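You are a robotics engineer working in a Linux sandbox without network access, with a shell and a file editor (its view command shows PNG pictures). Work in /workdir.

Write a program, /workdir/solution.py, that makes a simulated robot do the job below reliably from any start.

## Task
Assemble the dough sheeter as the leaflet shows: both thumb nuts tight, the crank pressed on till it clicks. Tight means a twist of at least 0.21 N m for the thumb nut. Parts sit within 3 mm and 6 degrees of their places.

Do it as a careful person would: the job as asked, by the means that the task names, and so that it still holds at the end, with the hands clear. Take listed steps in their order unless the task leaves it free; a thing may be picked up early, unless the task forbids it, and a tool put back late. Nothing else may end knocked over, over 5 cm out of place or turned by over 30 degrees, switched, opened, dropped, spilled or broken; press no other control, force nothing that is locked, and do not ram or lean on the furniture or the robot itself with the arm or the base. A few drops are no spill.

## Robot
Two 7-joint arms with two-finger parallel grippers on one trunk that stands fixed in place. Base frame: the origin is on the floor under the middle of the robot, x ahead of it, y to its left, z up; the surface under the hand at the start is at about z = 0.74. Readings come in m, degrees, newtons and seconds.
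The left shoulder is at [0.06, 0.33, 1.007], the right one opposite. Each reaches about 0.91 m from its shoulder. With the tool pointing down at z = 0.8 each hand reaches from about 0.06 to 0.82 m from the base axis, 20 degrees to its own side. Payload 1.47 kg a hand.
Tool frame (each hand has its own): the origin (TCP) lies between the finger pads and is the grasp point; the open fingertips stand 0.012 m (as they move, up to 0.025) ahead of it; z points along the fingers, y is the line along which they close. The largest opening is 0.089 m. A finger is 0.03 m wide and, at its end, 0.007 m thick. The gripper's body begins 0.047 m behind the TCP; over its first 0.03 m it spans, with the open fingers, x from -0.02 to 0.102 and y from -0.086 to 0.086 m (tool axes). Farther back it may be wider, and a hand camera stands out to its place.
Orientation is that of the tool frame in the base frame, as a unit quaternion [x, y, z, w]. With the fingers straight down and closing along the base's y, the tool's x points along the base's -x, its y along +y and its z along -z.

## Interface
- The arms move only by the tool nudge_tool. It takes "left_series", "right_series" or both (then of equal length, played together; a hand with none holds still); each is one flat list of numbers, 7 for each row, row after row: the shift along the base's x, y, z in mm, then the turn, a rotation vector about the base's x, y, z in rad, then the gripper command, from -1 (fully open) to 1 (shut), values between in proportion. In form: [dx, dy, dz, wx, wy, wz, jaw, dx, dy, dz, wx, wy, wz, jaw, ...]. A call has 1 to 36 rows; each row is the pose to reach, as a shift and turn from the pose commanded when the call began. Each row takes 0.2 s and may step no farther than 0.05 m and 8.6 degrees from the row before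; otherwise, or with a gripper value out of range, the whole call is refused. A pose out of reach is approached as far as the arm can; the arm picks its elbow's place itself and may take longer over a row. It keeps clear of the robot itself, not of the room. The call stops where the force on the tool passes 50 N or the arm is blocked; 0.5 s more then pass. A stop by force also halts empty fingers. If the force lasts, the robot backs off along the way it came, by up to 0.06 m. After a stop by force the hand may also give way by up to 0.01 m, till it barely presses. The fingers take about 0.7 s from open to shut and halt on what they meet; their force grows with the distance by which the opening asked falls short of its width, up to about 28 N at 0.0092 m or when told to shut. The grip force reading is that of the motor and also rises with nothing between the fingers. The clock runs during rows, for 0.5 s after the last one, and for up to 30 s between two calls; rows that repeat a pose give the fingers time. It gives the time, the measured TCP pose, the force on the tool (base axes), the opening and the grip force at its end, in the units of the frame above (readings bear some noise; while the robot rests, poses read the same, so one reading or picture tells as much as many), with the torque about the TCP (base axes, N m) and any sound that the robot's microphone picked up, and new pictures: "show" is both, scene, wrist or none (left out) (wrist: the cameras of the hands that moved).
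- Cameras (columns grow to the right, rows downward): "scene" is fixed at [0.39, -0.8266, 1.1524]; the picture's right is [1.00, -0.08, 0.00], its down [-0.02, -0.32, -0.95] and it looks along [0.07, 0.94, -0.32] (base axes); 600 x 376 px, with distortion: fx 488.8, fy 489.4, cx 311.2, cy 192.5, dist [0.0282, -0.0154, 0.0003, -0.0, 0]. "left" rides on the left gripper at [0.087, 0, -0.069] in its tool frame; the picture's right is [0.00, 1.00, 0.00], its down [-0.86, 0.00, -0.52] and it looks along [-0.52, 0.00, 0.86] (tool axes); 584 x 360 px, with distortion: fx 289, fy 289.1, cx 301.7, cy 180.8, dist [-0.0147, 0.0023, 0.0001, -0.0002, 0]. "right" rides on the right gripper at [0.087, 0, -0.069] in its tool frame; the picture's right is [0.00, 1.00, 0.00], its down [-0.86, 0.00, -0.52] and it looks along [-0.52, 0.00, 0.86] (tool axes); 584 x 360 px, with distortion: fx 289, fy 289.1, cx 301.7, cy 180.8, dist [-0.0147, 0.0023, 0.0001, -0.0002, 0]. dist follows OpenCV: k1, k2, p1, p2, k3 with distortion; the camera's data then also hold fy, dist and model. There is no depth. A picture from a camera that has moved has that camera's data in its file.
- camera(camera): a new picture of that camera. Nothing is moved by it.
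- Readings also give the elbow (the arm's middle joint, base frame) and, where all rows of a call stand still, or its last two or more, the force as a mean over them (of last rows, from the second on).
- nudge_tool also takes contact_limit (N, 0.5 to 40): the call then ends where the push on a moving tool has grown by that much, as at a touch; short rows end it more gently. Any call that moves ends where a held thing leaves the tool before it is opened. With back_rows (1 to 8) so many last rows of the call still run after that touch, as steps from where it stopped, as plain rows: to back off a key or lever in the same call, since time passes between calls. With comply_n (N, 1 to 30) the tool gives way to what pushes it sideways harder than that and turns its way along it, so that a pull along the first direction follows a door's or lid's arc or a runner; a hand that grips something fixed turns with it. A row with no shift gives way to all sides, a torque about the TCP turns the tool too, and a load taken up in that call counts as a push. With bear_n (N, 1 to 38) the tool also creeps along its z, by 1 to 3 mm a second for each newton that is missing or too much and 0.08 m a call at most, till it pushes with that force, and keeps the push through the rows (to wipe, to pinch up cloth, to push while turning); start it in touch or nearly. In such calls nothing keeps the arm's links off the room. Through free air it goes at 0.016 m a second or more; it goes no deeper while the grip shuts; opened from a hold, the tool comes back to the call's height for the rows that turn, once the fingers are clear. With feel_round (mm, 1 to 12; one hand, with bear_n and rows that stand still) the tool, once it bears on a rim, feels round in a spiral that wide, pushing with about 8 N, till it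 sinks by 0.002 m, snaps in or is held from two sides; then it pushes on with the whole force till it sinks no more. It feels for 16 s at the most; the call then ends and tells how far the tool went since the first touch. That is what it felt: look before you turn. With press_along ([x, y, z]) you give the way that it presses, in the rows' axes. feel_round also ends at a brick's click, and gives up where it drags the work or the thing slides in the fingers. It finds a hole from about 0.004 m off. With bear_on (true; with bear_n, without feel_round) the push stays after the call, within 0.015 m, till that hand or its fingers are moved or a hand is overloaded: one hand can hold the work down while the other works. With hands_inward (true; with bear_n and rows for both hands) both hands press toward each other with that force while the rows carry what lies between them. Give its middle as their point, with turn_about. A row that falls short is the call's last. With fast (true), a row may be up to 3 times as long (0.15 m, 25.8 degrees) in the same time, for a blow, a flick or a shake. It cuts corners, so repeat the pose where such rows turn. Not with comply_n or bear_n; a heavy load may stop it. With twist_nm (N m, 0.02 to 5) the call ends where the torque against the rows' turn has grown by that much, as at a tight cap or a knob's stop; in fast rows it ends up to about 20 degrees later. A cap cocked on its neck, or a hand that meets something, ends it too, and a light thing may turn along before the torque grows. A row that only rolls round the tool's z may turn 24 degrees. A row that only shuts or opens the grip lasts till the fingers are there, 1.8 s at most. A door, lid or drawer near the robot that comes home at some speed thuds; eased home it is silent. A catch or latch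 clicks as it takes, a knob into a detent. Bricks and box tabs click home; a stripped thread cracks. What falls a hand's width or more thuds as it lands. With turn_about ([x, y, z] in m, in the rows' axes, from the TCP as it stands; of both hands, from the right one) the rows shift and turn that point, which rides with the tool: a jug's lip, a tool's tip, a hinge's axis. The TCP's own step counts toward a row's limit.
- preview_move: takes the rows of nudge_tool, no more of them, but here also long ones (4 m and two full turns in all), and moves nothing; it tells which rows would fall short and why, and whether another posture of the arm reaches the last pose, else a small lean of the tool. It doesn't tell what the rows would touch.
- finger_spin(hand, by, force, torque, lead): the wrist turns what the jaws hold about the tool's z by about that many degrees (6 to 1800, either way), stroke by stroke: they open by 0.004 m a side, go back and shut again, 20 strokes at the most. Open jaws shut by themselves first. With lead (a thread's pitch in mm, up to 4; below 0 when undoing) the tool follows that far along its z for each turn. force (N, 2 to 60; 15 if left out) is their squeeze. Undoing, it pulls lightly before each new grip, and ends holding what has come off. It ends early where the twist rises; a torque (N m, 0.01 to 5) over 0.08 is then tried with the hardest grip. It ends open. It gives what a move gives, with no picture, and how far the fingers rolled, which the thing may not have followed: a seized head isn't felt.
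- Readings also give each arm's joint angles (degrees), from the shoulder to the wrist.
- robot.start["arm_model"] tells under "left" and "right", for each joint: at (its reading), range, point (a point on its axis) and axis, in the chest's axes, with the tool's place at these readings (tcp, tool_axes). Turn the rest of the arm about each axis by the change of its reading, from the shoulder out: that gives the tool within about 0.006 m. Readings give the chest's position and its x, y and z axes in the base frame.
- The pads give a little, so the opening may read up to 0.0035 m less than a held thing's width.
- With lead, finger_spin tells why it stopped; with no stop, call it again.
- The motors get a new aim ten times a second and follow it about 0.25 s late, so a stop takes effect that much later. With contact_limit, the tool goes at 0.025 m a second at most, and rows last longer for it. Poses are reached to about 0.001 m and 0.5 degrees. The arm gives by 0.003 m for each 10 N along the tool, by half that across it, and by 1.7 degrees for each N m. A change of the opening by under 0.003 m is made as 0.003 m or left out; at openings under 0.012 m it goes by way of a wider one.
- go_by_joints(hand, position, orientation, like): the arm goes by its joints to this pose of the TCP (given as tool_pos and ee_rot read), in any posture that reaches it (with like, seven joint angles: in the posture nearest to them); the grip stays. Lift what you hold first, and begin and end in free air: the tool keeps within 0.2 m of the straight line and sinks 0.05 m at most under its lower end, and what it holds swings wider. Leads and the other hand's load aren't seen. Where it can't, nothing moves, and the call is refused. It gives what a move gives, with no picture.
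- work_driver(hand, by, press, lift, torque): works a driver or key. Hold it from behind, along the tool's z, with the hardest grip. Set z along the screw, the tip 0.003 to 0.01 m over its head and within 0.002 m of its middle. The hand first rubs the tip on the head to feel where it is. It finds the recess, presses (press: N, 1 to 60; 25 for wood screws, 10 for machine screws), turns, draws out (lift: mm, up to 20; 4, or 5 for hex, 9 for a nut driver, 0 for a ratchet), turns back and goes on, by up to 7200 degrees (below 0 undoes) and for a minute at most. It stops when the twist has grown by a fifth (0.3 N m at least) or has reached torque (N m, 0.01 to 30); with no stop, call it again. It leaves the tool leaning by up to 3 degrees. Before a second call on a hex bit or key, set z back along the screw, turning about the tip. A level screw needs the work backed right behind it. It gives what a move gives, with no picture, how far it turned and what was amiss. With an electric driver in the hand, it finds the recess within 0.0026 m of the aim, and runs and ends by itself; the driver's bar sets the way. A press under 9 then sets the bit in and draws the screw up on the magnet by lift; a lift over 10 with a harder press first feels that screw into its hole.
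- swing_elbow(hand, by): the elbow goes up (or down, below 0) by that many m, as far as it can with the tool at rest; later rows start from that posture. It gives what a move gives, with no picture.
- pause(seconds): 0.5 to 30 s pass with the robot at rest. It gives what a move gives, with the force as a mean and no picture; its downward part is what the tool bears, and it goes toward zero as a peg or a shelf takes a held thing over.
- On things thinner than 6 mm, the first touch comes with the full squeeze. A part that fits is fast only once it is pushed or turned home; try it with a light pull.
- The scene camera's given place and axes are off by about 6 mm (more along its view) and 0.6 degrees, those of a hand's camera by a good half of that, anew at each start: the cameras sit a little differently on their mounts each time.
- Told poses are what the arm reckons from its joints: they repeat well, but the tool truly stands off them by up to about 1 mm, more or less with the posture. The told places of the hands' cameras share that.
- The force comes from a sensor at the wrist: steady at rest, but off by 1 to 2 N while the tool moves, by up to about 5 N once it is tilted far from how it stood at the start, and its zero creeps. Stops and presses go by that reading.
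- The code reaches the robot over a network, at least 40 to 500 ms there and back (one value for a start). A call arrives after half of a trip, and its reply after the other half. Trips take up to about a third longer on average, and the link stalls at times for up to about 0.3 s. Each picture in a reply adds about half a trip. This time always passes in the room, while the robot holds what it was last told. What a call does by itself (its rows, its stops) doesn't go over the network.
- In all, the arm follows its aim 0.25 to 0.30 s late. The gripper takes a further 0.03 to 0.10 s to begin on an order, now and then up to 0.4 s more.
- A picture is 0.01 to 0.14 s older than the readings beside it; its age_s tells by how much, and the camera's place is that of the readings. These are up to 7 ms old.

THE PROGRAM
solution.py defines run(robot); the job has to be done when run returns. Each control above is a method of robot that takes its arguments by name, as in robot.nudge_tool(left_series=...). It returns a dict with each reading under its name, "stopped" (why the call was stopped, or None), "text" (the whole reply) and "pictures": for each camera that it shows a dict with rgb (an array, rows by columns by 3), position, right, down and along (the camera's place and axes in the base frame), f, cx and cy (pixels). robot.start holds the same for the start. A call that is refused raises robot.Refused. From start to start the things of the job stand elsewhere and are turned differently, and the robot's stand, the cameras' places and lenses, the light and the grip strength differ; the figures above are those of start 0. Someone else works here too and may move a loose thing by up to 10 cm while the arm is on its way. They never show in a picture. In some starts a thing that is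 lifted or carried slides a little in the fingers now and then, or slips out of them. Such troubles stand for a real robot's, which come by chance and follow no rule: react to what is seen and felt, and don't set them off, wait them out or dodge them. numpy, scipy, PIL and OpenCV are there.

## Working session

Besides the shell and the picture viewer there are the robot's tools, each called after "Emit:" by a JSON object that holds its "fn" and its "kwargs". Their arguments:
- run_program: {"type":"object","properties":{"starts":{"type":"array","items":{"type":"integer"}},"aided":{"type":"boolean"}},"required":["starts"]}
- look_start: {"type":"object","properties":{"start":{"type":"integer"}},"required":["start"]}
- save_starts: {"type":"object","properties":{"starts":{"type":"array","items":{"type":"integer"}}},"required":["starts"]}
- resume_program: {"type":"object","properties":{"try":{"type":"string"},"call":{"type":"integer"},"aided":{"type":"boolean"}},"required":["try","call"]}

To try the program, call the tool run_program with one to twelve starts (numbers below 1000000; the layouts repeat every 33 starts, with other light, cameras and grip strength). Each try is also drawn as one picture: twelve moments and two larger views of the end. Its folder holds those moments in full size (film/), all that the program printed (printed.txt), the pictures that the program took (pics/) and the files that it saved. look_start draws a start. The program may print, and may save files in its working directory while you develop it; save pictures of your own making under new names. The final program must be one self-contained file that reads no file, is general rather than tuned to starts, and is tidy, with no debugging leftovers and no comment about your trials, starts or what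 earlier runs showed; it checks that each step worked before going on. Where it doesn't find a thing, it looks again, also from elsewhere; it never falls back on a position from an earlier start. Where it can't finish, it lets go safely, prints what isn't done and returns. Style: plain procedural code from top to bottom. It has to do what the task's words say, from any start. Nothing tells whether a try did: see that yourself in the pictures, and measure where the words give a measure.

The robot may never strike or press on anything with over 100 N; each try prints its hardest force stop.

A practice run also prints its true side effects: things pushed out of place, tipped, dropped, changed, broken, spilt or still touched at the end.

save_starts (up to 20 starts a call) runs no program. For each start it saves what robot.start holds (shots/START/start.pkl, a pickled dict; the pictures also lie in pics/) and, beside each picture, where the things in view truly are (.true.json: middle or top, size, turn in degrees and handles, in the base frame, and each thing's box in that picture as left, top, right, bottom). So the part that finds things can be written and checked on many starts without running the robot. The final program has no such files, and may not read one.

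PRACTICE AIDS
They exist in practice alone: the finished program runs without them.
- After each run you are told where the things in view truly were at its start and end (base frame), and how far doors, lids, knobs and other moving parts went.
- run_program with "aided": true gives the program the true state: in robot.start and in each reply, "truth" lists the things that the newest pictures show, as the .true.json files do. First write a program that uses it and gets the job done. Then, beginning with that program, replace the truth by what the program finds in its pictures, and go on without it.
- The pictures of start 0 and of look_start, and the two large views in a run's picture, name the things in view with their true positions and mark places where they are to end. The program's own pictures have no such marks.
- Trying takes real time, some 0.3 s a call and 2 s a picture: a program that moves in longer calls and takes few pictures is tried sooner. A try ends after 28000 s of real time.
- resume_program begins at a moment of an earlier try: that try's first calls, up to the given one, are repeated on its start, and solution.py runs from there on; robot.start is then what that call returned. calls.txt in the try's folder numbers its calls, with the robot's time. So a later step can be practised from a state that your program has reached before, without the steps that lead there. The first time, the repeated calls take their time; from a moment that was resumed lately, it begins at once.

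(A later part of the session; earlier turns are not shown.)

```bash
cd /workdir/dev; cat geo.py parts.py arm.py
```

```text
import functools

import cv2
import numpy as np
from scipy.optimize import least_squares
from scipy.spatial import ConvexHull, cKDTree
from scipy.spatial.transform import Rotation

# ----------------------------------------------------------------------------------------------------------------
# Poses (4 x 4 matrices, lengths in mm)
# ----------------------------------------------------------------------------------------------------------------

X, Y, Z = np.eye(3)


def pose(place=(0, 0, 0), turn=np.eye(3)):
    T = np.eye(4)
    T[:3, :3], T[:3, 3] = turn, place
    return T


def rot(axis, degrees):
    return Rotation.from_rotvec(unit(axis) * np.radians(degrees)).as_matrix()


def unit(v):
    v = np.asarray(v, float)
    return v / np.maximum(np.linalg.norm(v, axis=-1, keepdims=True), 1e-12)


def inverse(T):
    return pose(-T[:3, :3].T @ T[:3, 3], T[:3, :3].T)


def apply(T, points):
    return np.asarray(points, float) @ T[:3, :3].T + T[:3, 3]


def apply_each(poses, points):
    """The points under each of many poses: poses by points by 3."""
    return points @ poses[:, :3, :3].transpose(0, 2, 1) + poses[:, None, :3, 3]


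def shifted(T, by):
    return pose(T[:3, 3] + by, T[:3, :3])


def rotvec(turn):
    return Rotation.from_matrix(turn).as_rotvec()


def twisted(T, twist):
    """T shifted by twist[:3] and turned about its own origin by the rotation vector twist[3:]."""
    return pose(T[:3, 3] + twist[:3], Rotation.from_rotvec(twist[3:]).as_matrix() @ T[:3, :3])


def twist_between(A, B):
    return np.r_[B[:3, 3] - A[:3, 3], rotvec(B[:3, :3] @ A[:3, :3].T)]


def apart(A, B):
    """Distance in mm and angle in degrees between two poses."""
    twist = twist_between(A, B)
    return np.linalg.norm(twist[:3]), np.degrees(np.linalg.norm(twist[3:]))


def swing(a, b):
    """The shortest turn that takes direction a to direction b."""
    a, b = unit(a), unit(b)
    axis = np.cross(a, b)
    if np.linalg.norm(axis) < 1e-8:
        axis = np.cross(a, X if abs(a[0]) < 0.9 else Y)
    return rot(axis, np.degrees(np.arccos(np.clip(a @ b, -1, 1))))


# ----------------------------------------------------------------------------------------------------------------
# Shapes: unions of convex pieces, with points along their edges for fitting them to pictures
# ----------------------------------------------------------------------------------------------------------------

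def box(xs, ys, zs):
    return np.array([(x, y, z) for x in xs for y in ys for z in zs], float)


def circle(radius, z, at=(0, 0), sides=32):
    a = (np.arange(sides) + 0.5) * 2 * np.pi / sides
    return np.c_[at[0] + radius * np.cos(a), at[1] + radius * np.sin(a), np.full(sides, z)]


def lathe(profile, at=(0, 0), sides=32):
    return np.vstack([circle(radius, z, at, sides) for radius, z in profile])


def rectangle(half_x, half_y, z, at=(0, 0)):
    return np.array([(at[0] + i * half_x, at[1] + j * half_y, z) for i, j in ((1, 1), (-1, 1), (-1, -1), (1, -1))])


def along_line(a, b, step):
    count = max(1, round(np.linalg.norm(b - a) / step))
    return a + np.outer((np.arange(count) + 0.5) / count, b - a)


def skin(pieces, step):
    """Points about a step apart on the faces and edges of convex pieces."""
    points = []
    for piece in pieces:
        for a, b, c in piece[ConvexHull(piece).simplices]:
            a, b, c = min(((a, b, c), (b, c, a), (c, a, b)), key=lambda t: np.linalg.norm(t[1] - t[2]))
            for share in np.linspace(0, 1, 2 + int(2 * max(np.linalg.norm(b - a), np.linalg.norm(c - a)) / step)):
                p, q = a + share * (b - a), a + share * (c - a)
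                points.append(np.linspace(p, q, 2 + int(2 * np.linalg.norm(q - p) / step)))
    points = np.vstack([*pieces, *points])
    first = np.unique(np.round(points / step), axis=0, return_index=True)[1]
    return np.vstack([points[first], *[piece for piece in pieces if len(piece) <= 16]])


def depth_outside(shape, points):
    """How far points (in the shape's axes) lie outside it; negative inside."""
    heights = points @ shape["planes"][:, :3].T + shape["planes"][:, 3]
    return np.maximum.reduceat(heights, shape["starts"], axis=1).min(axis=1)


def make_shape(pieces, marks=(), step=2.0):
    """pieces: corner points of convex solids; marks: (closed outline, normal) of rims that lie in a face."""
    planes, starts, edges = [], [], []
    for piece in pieces:
        hull = ConvexHull(piece)
        starts.append(len(planes))
        planes += list(np.unique(hull.equations.round(5) + 0.0, axis=0))
        for i, others in enumerate(hull.neighbors):
            for k, j in enumerate(others):
                n, m = hull.equations[i, :3], hull.equations[j, :3]
                if i < j and n @ m < 0.99999:
                    a, b = piece[np.delete(hull.simplices[i], k)]
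                    edges += [(p, unit(b - a), n, m) for p in along_line(a, b, step)]
    shape = {"planes": np.array(planes), "starts": np.array(starts)}
    edges = np.array(edges)
    point, way, n = edges[:, 0], edges[:, 1], edges[:, 2]
    angles = (np.arange(36) + 0.5) * np.pi / 18
    filled = np.mean([depth_outside(shape, point + 0.2 * (np.cos(a) * n + np.sin(a) * np.cross(way, n))) < 1e-4
                      for a in angles], axis=0)
    rounded = (edges[:, 2] * edges[:, 3]).sum(axis=1) > 0.92
    keep = np.where(rounded, filled < 0.52, (abs(filled - 0.5) > 0.1) & (filled < 0.9))
    twins = cKDTree(point).query_pairs(0.05, output_type="ndarray")
    keep[twins[keep[twins[:, 0]], 1]] = False
    edges, rounded = edges[keep], rounded[keep]
    for outline, normal in marks:
        rim = [(p, unit(b - a), normal, normal) for a, b in zip(outline, np.roll(outline, 1, axis=0))
               for p in along_line(a, b, step)]
        edges, rounded = np.concatenate([edges, rim]), np.r_[rounded, np.zeros(len(rim), bool)]
    corners = np.vstack(pieces)
    corners = corners[ConvexHull(corners).vertices]
    shape.update(edges=edges, rounded=rounded, corners=corners, pieces=pieces, step=step,
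                 radius=np.linalg.norm(corners, axis=1).max())
    return shape


def ray_hits(shape, eye, points):
    """For the rays from eye to points (shape's axes): the share of the way at which each enters each piece."""
    planes, starts = shape["planes"].astype(np.float32), shape["starts"]
    at_eye = (planes[:, :3] @ eye + planes[:, 3] + 0.08).astype(np.float32)
    fall = (eye - points).astype(np.float32) @ planes[:, :3].T
    share = at_eye / np.where(abs(fall) < 1e-6, np.float32(1e-6), fall)
    enter = np.maximum.reduceat(np.where(fall > -1e-6, share, -np.inf), starts, axis=1)
    leave = np.minimum.reduceat(np.where(fall > -1e-6, np.inf, share), starts, axis=1)
    return np.where((enter < leave) & (leave > 0), enter, np.inf)


def hidden(eye, points, bodies):
    """Which points are covered, seen from eye, by the bodies (pairs of shape and pose)."""
    covered = np.zeros(len(points), bool)
    ways = unit(points - eye)
    for shape, T in bodies:
        centre = T[:3, 3] - eye
        near = ~covered & (centre @ centre - (ways @ centre) ** 2 < shape["radius"] ** 2)
        if near.any():
            back = inverse(T)
            covered[near] = ray_hits(shape, apply(back, eye), apply(back, points[near])).min(axis=1) < 1
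    return covered


# ----------------------------------------------------------------------------------------------------------------
# Pictures and the fitting of shapes to their edges
# ----------------------------------------------------------------------------------------------------------------

def make_view(picture):
    """A picture freed of its distortion, with its camera's told pose."""
    K = np.array([[picture["f"], 0, picture["cx"]], [0, picture.get("fy", picture["f"]), picture["cy"]], [0, 0, 1]])
    height, width = picture["rgb"].shape[:2]
    maps = cv2.initUndistortRectifyMap(K, np.array(picture.get("dist", np.zeros(5)), float), None, K,
                                       (width, height), cv2.CV_32FC1)
    image = cv2.remap(picture["rgb"].astype(np.float32), *maps, cv2.INTER_CUBIC, borderMode=cv2.BORDER_REPLICATE)
    axes = Rotation.from_matrix(np.c_[picture["right"], picture["down"], picture["along"]]).as_matrix()
    return {"image": cv2.GaussianBlur(np.clip(image, 0, 255), (0, 0), 0.6), "K": K,
            "eye": pose(1000 * np.array(picture["position"]), axes)}


def project(view, points):
    local = (points - view["eye"][:3, 3]) @ view["eye"][:3, :3]
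    depth = np.maximum(local[..., 2], 1e-3)
    return local[..., :2] / depth[..., None] * view["K"].diagonal()[:2] + view["K"][:2, 2], depth


def rays(view, pixels):
    flat = (np.asarray(pixels, float) - view["K"][:2, 2]) / view["K"].diagonal()[:2]
    return np.concatenate([flat, np.ones_like(flat[..., :1])], axis=-1) @ view["eye"][:3, :3].T


def on_level(view, pixels, z):
    ways, eye = rays(view, pixels), view["eye"][:3, 3]
    return eye + ways * (z - eye[2]) / np.minimum(ways[..., 2:], -1e-3)


def in_picture(view, pixels, rim=4):
    size = np.array(view["image"].shape[1::-1])
    return ((pixels > rim) & (pixels < size - 1 - rim)).all(axis=-1)


def sample(image, pixels):
    pixels = pixels.astype(np.float32)
    return cv2.remap(image, pixels[..., 0], pixels[..., 1], cv2.INTER_LINEAR, borderMode=cv2.BORDER_REPLICATE)


def seen_edges(view, shape, T, others=()):
    """Indices of the shape's edge points that show in the view."""
    eye, edges = view["eye"][:3, 3], shape["edges"]
    to_eye = apply(inverse(T), eye) - edges[:, 0]
    facing = np.einsum("nk,nfk->nf", to_eye, edges[:, 2:]) > 0
    points = apply(T, edges[:, 0])
    pixels, depth = project(view, points)
    good = np.where(shape["rounded"], facing[:, 0] != facing[:, 1], True) & in_picture(view, pixels) & (depth > 20)
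    good &= abs((unit(to_eye) * edges[:, 1]).sum(axis=1)) < 0.95
    index = np.flatnonzero(good)
    index = index[~hidden(eye, points[index], [(shape, T), *others])]
    if "covered" in view:
        column, row = pixels[index].round().astype(int).T
        index = index[~view["covered"][row, column]]
    return index


def edge_offsets(view, shape, T, index, reach):
    """For edge points: their places, the pixels gained per mm of shift, how far the picture's edge is, its worth."""
    points = apply(T, shape["edges"][index, 0])
    pixels, depth = project(view, points)
    tangent = unit(project(view, points + 0.1 * shape["edges"][index, 1] @ T[:3, :3].T)[0] - pixels)
    normal = tangent[:, ::-1] * (-1, 1)
    steps = np.arange(-np.ceil(reach) - 1.5, np.ceil(reach) + 1.6, 0.5)
    line = pixels[:, None] + steps[:, None] * normal[:, None]
    profile = sum(sample(view["image"], line + side * tangent[:, None]) for side in (-1, 0, 1)) / 3
    slope = np.linalg.norm(profile[:, 2:] - profile[:, :-2], axis=2)
    noise = 1.5 + 0.035 * profile[:, 1:-1].mean(axis=2)
    strength = (slope ** 2 / (slope ** 2 + (2 * noise) ** 2))[:, 1:-1]
    peak = (slope[:, 1:-1] >= slope[:, 2:]) & (slope[:, 1:-1] > slope[:, :-2])
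    merit = peak * strength * np.exp(-(steps[2:-2] / reach) ** 2)
    best, each = merit.argmax(axis=1), np.arange(len(index))
    before, top, after = (slope[each, best + k] for k in range(3))
    offset = steps[best + 2] + 0.25 * (after - before) / np.maximum(2 * top - before - after, 1e-6) * peak[each, best]
    scaled = normal * view["K"].diagonal()[:2]
    flat = (pixels - view["K"][:2, 2]) / view["K"].diagonal()[:2]
    gain = np.c_[scaled, -(scaled * flat).sum(axis=1)] / depth[:, None] @ view["eye"][:3, :3].T
    return points, gain, offset, (peak * strength)[each, best]
from geo import *

# ----------------------------------------------------------------------------------------------------------------
# The kit. Each part's axes are those of the frame once it is mounted: x across the rollers, y along them, z up.
# ----------------------------------------------------------------------------------------------------------------

POST_Y, POST_TOP, SILL, STUD_X, STUD_TOP = 85.0, 123.0, 40.0, 20.5, 147.0
SOCKET_X, SOCKET_TOP, BRIDGE_THICK, BOARD_THICK = 59.5, 69.0, 8.0, 12.0
NUT_ON_STUD, NUT_DOWN = 146.2, 140.0
LYING = rot(X, -90)


def frame_shape():
    pieces, marks = [box((-84.3, 84.3), (-107.5, 107.5), (3, 13.8))], []
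    for side in (-1, 1):
        y, x = POST_Y * side, SOCKET_X * side
        pieces.append(box((-28.2, 28.2), (y - 6.5, y + 6.5), (13.8, SILL)))
        for end in (-1, 1):
            pieces.append(box((12.9 * end, 28.2 * end), (y - 6.5, y + 6.5), (SILL, POST_TOP)))
            pieces.append(np.array([(a * end, y + b, c) for b in (-3.6, 3.6)
                                    for a, c in ((28.2, 13.8), (57.7, 13.8), (28.2, 59))]))
        pieces.append(lathe([(2.8, POST_TOP), (2.8, STUD_TOP - 1.5), (2, STUD_TOP - 0.5)], (STUD_X * side, y), 20))
        pieces.append(box((x - 14.8, x + 14.8), (-26.8, 26.8), (13.8, SOCKET_TOP)))
        marks.append((rectangle(8.8, 20.8, SOCKET_TOP, (x, 0)), Z))
    return make_shape(pieces, marks, 3.5)


def bearing_shape(height, groove_above, groove_below):
    top, pieces = height / 2, []
    angles = np.radians(np.linspace(-90, 90, 9))
    for pair in zip(angles[:-1], angles[1:]):
        pieces.append(np.array([(5.3 * np.sin(a), y, z) for a in pair for y in (-11.5, 11.5) for z in (
            top - 5.3 * groove_above * np.cos(a), 5.3 * groove_below * np.cos(a) - top)]))
    for end in (-1, 1):
        pieces.append(box((5.3 * end, 12 * end), (-11.5, 11.5), (-top, top)))
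        pieces += [box((12 * end, 17 * end), (7.4 * side, 11.5 * side), (-top, top)) for side in (-1, 1)]
    return make_shape(pieces, (), 2.0)


def roller_shape(with_pin):
    profiles = [[(18, -58.8), (18, 58.8)], [(7, -70), (7, 70)], [(4.2, -106 if with_pin else -100), (4.2, 100)]]
    profiles += [[(3, -121.5), (3, -106)]] * with_pin
    return make_shape([lathe(p, sides=40 if p[0][0] > 10 else 20) @ LYING.T for p in profiles], (), 4.0)


def plate_shape():
    walls = [box((-34.8, 34.8), (55.8 * side, 59.7 * side), (4.3, 21.3)) for side in (-1, 1)]
    return make_shape([box((-34.8, 34.8), (-59.7, 59.7), (0, 4.3)), box((-8, 8), (-20, 20), (-14, 0)), *walls], (), 3.5)


def bridge_shape():
    pieces = [box((-23, 23), (-70, 70), (0, BRIDGE_THICK)), lathe([(23, BRIDGE_THICK), (23, 20.8)], sides=40)]
    marks = [(circle(18.7, 20.8, sides=40), Z)]
    for side in (-1, 1):
        pieces.append(box((-29, 29), (70 * side, 100 * side), (0, BRIDGE_THICK)))
        marks.append((circle(3.7, BRIDGE_THICK, (STUD_X * side, POST_Y * side), 16), Z))
    return make_shape(pieces, marks, 3.5)


def nut_shape():
    pieces = [lathe([(13.6, -3.2), (13.6, 8)]), lathe([(7.9, -8.5), (7.9, -3.2)], sides=24)]
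    return make_shape(pieces, [(circle(3.2, 8, sides=12), Z), (circle(3.2, -8.5, sides=12), -Z)], 2.5)


def duster_shape():
    return make_shape([lathe([(18, -28.5), (18, 14.7)]), lathe([(18.7, 14.7), (18.7, 23.7), (14.2, 28.2)])], (), 3.5)


def crank_shape():
    """The origin is the mouth of the bore; the arm hangs down."""
    grip = lathe([(8, -70), (11, -66.5), (11, -26), (8, -22.5)], (0, 55)) @ LYING.T
    pieces = [lathe([(11, -23.7), (11, 0)]) @ LYING.T, box((-6.3, 6.3), (-22.5, -12.3), (-60, 0)), grip]
    return make_shape(pieces, [(circle(4.2, 0, sides=12) @ LYING.T, Y)], 2.5)


def board_shape():
    """The board that the frame is fixed to, with the wooden rests for rollers, bridge and plates."""
    pieces = [box((-180, 130), (-420, 420), (-BOARD_THICK, 0))]
    pieces += [box((x - 11, x + 11), (y - 5, y + 5), (0, 29)) for x in (19, 89) for y in (198, 362)]
    pieces += [box((71, 115), (y - 4, y + 4), (0, 8)) for y in (-350, -250)]
    pieces += [box((x - 15, x + 15), (-367, -313), (0, 16)) for x in (0, -105)]
    return make_shape(pieces, (), 6.0)


def leaflet_shape():
    """The origin is the middle of the lower edge."""
    sheet = box((0, 3), (-210, 210), (0, 297)) @ rot(Y, 27).T
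    border = np.array([(0, y, z) for y, z in ((-200, 10), (200, 10), (200, 287), (-200, 287))]) @ rot(Y, 27).T
    return make_shape([sheet + 1.5 * Z, box((3, 193), (-210, 210), (0, 2))], [(border + 1.5 * Z, rot(Y, 27) @ -X)], 8.0)


SHAPES = {
    "frame": frame_shape(), "bottom bearing": bearing_shape(18, 1, 0), "middle bearing": bearing_shape(40, 1, 1),
    "top bearing": bearing_shape(25, 0, 1), "white roller": roller_shape(False), "steel roller": roller_shape(True),
    "feed plate": plate_shape(), "top bridge": bridge_shape(), "thumb nut": nut_shape(),
    "flour duster": duster_shape(), "crank handle": crank_shape(),
    "column": make_shape([lathe([(62, 0), (62, 330)], sides=12)], (), 50.0),
    "board": board_shape(), "leaflet": leaflet_shape(),
}
SHAPES = {name: shape | {"name": name} for name, shape in SHAPES.items()}
# The colours of each shape's pieces; the last one goes for the rest.
PAINT = {
    "frame": ["blue"], "bottom bearing": ["brass"], "middle bearing": ["white"], "top bearing": ["dark"],
    "white roller": ["white", "steel"], "steel roller": ["steel"], "feed plate": ["steel"], "top bridge": ["blue"],
    "thumb nut": ["dark"], "flour duster": ["flour", "steel"], "crank handle": ["steel", "steel", "red"],
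    "column": ["white"], "board": ["wood"], "leaflet": ["print"],
}
# The directions that can point down when a part lies on a flat top.
RESTS = {name: [-Z] for name in SHAPES} | {name: [-Z, Z, X, -X, Y, -Y] for name in SHAPES if "bearing" in name} | {
    "thumb nut": [-Z, Z, X], "flour duster": [-Z, Z, X], "crank handle": [X, -X], "feed plate": [-Z, Z]}
# Turns after which a part looks nearly the same.
LOOKALIKES = {"bottom bearing": [pose(turn=rot(X, 180))], "top bearing": [pose(turn=rot(X, 180))],
              "thumb nut": [pose((0, 0, z), rot(X, 180)) for z in (0, 4.8)], "steel roller": [pose(turn=rot(Z, 180))],
              "flour duster": [pose((0, 0, z), rot(X, 180)) for z in (0, -13.8)]}


def middle_of(name):
    corners = SHAPES[name]["corners"]
    return (corners.min(axis=0) + corners.max(axis=0)) / 2


# ----------------------------------------------------------------------------------------------------------------
# The hand, in tool axes
# ----------------------------------------------------------------------------------------------------------------

OPEN, PAD_HALF, PAD_LENGTH = 89.0, 15.5, 38.0
CAMERA = pose((87, 0, -69), np.c_[Y, unit((-0.8554, 0, -0.518)), unit((-0.518, 0, 0.8554))])
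DOWN = np.diag([-1.0, 1.0, -1.0])


def fingertip(opening):
    """How far the fingertips stand ahead of the TCP."""
    return 55 * np.sqrt(1 - (0.6448 - (OPEN - opening) / 110) ** 2) - 30


def finger_pieces(opening):
    y, knuckle, tip, pieces = opening / 2, 54 + 0.38 * opening, fingertip(opening), []
    for side in (-1, 1):
        pieces.append(box((-PAD_HALF, PAD_HALF), (y * side, (y + 7) * side), (tip - PAD_LENGTH, tip)))
        pieces.append(box((-9, 9), ((y + 6) * side, (y + 13) * side), (tip - 40, tip - 10)))
        pieces.append(np.array([(x, b * side, c) for x in (-14, 14) for b, c in (
            (y + 2, tip - 38), (y + 17, tip - 38), (y + 17, tip - 50), (28, -72), (13, -72))]))
        pieces.append(np.array([(x, b * side, c) for x in (-8, 8) for b, c in (
            (y + 15, tip - 39), (knuckle, tip - 62), (knuckle, tip - 80), (40, -88), (y + 10, tip - 50))]))
    return pieces


BODY_PIECES = [
    np.vstack([rectangle(22, 45, -47), rectangle(33, 50, -90), rectangle(38, 48, -155)]),
    box((-58, -30), (-17, 17), (-120, -82)),
    np.array([(x, y, z) for y in (-13, 13) for x, z in ((98, -65), (112, -85), (90, -99), (72, -78))]),
    np.array([(x, y, z) for y in (-6, 6) for x, z in ((80, -84), (86, -95), (35, -114), (35, -128))]),
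    lathe([(42, -155), (52, -170), (55, -295)], sides=10),
]


@functools.cache
def finger_points(opening):
    pieces = finger_pieces(opening)
    return np.vstack([skin(pieces[0::4], 3.5), skin([p for k, p in enumerate(pieces) if k % 4], 6.0)])


BODY_POINTS = np.vstack([skin(BODY_PIECES[:-1], 9.0), skin(BODY_PIECES[-1:], 18.0)])
# The room that the wrist may take up, on whichever side of the hand it lies.
WRIST_POINTS = skin([lathe([(125, -205), (125, -290)], sides=12)], 25.0)
HAND_OUTLINE = np.vstack([*finger_pieces(OPEN), *BODY_PIECES])
HAND_OUTLINE = HAND_OUTLINE[ConvexHull(HAND_OUTLINE).vertices]
from parts import *

# ----------------------------------------------------------------------------------------------------------------
# The arms: readings, kinematics and moves
# ----------------------------------------------------------------------------------------------------------------

HANDS, SIDES = ("left", "right"), {"left": 1, "right": -1}
arms = {}
world = {"clicked": False}


def note(reply):
    for hand, arm in arms.items():
        arm["tool"] = pose(1000 * np.array(reply[hand + "_tool_pos"]),
                           Rotation.from_quat(reply[hand + "_ee_rot"]).as_matrix())
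        arm["opening"] = 1000 * reply[hand + "_grip_width"]
        arm["force"] = np.array(reply[hand + "_force"])
        arm["elbow"] = 1000 * np.array(reply[hand + "_elbow"])
        arm["joints"] = np.array(reply[hand + "_joint angles"])
    world["clicked"] |= any("heard:" in words and "snap" in words for words in reply.get("text", "").splitlines())
    return reply


def set_up_arms(robot):
    world["robot"] = robot
    chest = pose(1000 * np.array(robot.start["chest position"]), np.array(robot.start["chest axes"]).T)
    for hand in HANDS:
        model = robot.start["arm_model"][hand]
        tool_axes = Rotation.from_matrix(np.array(model["tool_axes"]).T).as_matrix()
        arms[hand] = {"at": np.array(model["at"]), "range": np.array(model["range"]),
                      "points": apply(chest, 1000 * np.array(model["point"])),
                      "axes": unit(model["axis"]) @ chest[:3, :3].T,
                      "tool at": chest @ pose(1000 * np.array(model["tcp"]), tool_axes),
                      "mount": np.eye(4), "held": None}
    note(robot.start)
    for arm in arms.values():
        arm["aim"], arm["asked"] = arm["tool"], arm["opening"]


def forward(arm, joints):
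    """Tool turns and places, and the joints' axes and points, for rows of joint angles."""
    turn, place = np.tile(np.eye(3), (len(joints), 1, 1)), np.zeros((len(joints), 3))
    axes, points = [], []
    for angle, axis, point in zip(np.radians(joints - arm["at"]).T, arm["axes"], arm["points"]):
        axes.append(turn @ axis)
        points.append(turn @ point + place)
        cross = np.cross(np.eye(3), axis)
        turn = turn @ (np.eye(3) + np.sin(angle)[:, None, None] * cross
                       + (1 - np.cos(angle))[:, None, None] * (cross @ cross))
        place = points[-1] - turn @ point
    return (turn @ arm["tool at"][:3, :3], turn @ arm["tool at"][:3, 3] + place,
            np.stack(axes, axis=1), np.stack(points, axis=1))


def postures(hand, tools):
    """Elbow-up joint angles for tool poses, and their ease: about the degrees left to the nearest limit."""
    arm, tools = arms[hand], np.asarray(tools).reshape(-1, 4, 4)
    wrist = tools[:, :3, 3] - 245 * tools[:, :3, 2] - arm["points"][0]
    joints = np.tile([0.0, 0, 0, 100, 0, 75, 0], (len(tools), 1))
    joints[:, 0] = np.degrees(np.arctan2(wrist[:, 1], wrist[:, 0])) * arm["axes"][0, 2]
    turn, _, axes, _ = forward(arm, joints)
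    joints[:, 6] = np.degrees(np.arctan2((np.cross(turn[:, :, 1], tools[:, :3, 1]) * axes[:, 6]).sum(axis=1),
                                         (turn[:, :, 1] * tools[:, :3, 1]).sum(axis=1)))
    for _ in range(22):
        turn, place, axes, points = forward(arm, joints)
        miss = np.c_[(tools[:, :3, 3] - place) / 300, rotvec(tools[:, :3, :3] @ turn.transpose(0, 2, 1))]
        jacobian = np.concatenate([np.cross(axes, place[:, None] - points) / 300, axes], axis=2)
        jacobian[:, 2] = 0
        step = jacobian @ np.linalg.solve(jacobian.transpose(0, 2, 1) @ jacobian + 0.002 * np.eye(6), miss[..., None])
        joints += np.degrees(step[..., 0] / np.maximum(1, abs(step).max(axis=1) / 0.4))
    joints[:, 6] = (joints[:, 6] + 180) % 360 - 180
    low, high = arm["range"].T.copy()
    low[3], high[3], low[4], high[4], low[5], high[5] = 28, 176, -100, 100, 2, 165
    ease = np.minimum(joints - low, high - joints).min(axis=1)
    return joints, np.where(np.linalg.norm(miss, axis=1) < 0.005, ease, -90)


def line(start, end, step=35.0, turn_step=8.0):
    """Poses in even steps from start (left out) to end."""
    distance, angle = apart(start, end)
    count = int(max(1, np.ceil(distance / step), np.ceil(angle / turn_step)))
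    return [twisted(start, twist_between(start, end) * k / count) for k in range(1, count + 1)]


def rows_for(hand, path):
    arm = arms[hand]
    jaw = float(np.clip(1 - 2 * arm["asked"] / OPEN, -1, 1))
    return [float(value) for T in path for value in (*twist_between(arm["aim"], T), jaw)]


def play(hand, path, **options):
    """Sends the hand along a list of poses; returns the last reply, which tells of any stop."""
    arm, first = arms[hand], 0
    while first < len(path):
        part, start = path[first:first + 36], arm["aim"]
        swept = np.cumsum([apart(a, b)[1] for a, b in zip([start] + part, part)])
        part = part[:np.count_nonzero(swept < 170)]
        reply = note(world["robot"].nudge_tool(**{hand + "_series": rows_for(hand, part)}, **options))
        arm["aim"], first = part[-1], first + len(part)
        if "on the row's line" in reply["text"]:
            way = unit(part[-1][:3, 3] - start[:3, 3])
            arm["aim"] = shifted(part[-1], way * (way @ (arm["tool"][:3, 3] - part[-1][:3, 3])))
        elif reply["stopped"]:
            arm["aim"] = arm["tool"]
        if reply["stopped"]:
            break
    return reply


def move(hand, to, step=35.0, rest=0, **options):
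    return play(hand, line(arms[hand]["aim"], to, step) + [to] * rest, **options)


def set_jaws(hand, opening):
    arms[hand]["asked"] = opening
    return play(hand, [arms[hand]["aim"]] * 2)


def bear(hand, way, rows, **options):
    """Pushes in a direction with a set force, for so many rows."""
    arm = arms[hand]
    note(world["robot"].nudge_tool(**{hand + "_series": rows_for(hand, [arm["aim"]] * rows)}, **options,
                                   press_along=[float(value) for value in way]))
    arm["aim"] = arm["tool"]


def heading(hand, T, last_joint):
    """The direction in which the camera stands off the TCP, in degrees, counting whole turns as the wrist does."""
    arm = arms[hand]
    outward = T[:3, 3] - 245 * T[:3, 2] - arm["points"][0]
    side = swing(T[:3, 2], -Z) @ T[:3, 0]
    rough = np.degrees(np.arctan2(outward[1], outward[0])) - last_joint * arm["axes"][6] @ arm["tool at"][:3, 2]
    return rough + (np.degrees(np.arctan2(side[1], side[0])) - rough + 180) % 360 - 180


def route(hand, start, end, step=30.0):
    """Poses from start to end along which the wrist rolls the way round that its last joint allows."""
    lean, end_lean = (rotvec(swing(-Z, T[:3, 2])) for T in (start, end))
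    level = swing(start[:3, 2], -Z) @ start[:3, :3]
    roll = heading(hand, end, postures(hand, end)[0][0, 6]) - heading(hand, start, arms[hand]["joints"][6])
    shift, turn = end[:3, 3] - start[:3, 3], abs(roll) + np.degrees(np.linalg.norm(end_lean - lean))
    count = int(max(1, np.ceil(np.linalg.norm(shift) / step), np.ceil(turn / 8)))
    return [pose(start[:3, 3] + share * shift,
                 Rotation.from_rotvec(lean + share * (end_lean - lean)).as_matrix() @ rot(Z, share * roll) @ level)
            for share in np.linspace(0, 1, count + 1)]


def look(hand):
    arm = arms[hand]
    view = make_view(world["robot"].camera(camera=hand)["pictures"][hand])
    told = arm["tool"] @ CAMERA
    view.update(hand=hand, told=told, eye=told @ arm["mount"], tool=arm["tool"], opening=arm["opening"])
    view["covered"] = finger_mask(view)
    return view


def finger_mask(view):
    mask = np.zeros(view["image"].shape[:2], np.uint8)
    for piece in finger_pieces(view["opening"]):
        pixels = np.clip(project(view, apply(view["tool"], piece))[0], -3000, 3000)
        cv2.fillConvexPoly(mask, cv2.convexHull(pixels.round().astype(np.int32)), 1)
    return cv2.dilate(mask, np.ones((7, 7))) > 0
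```

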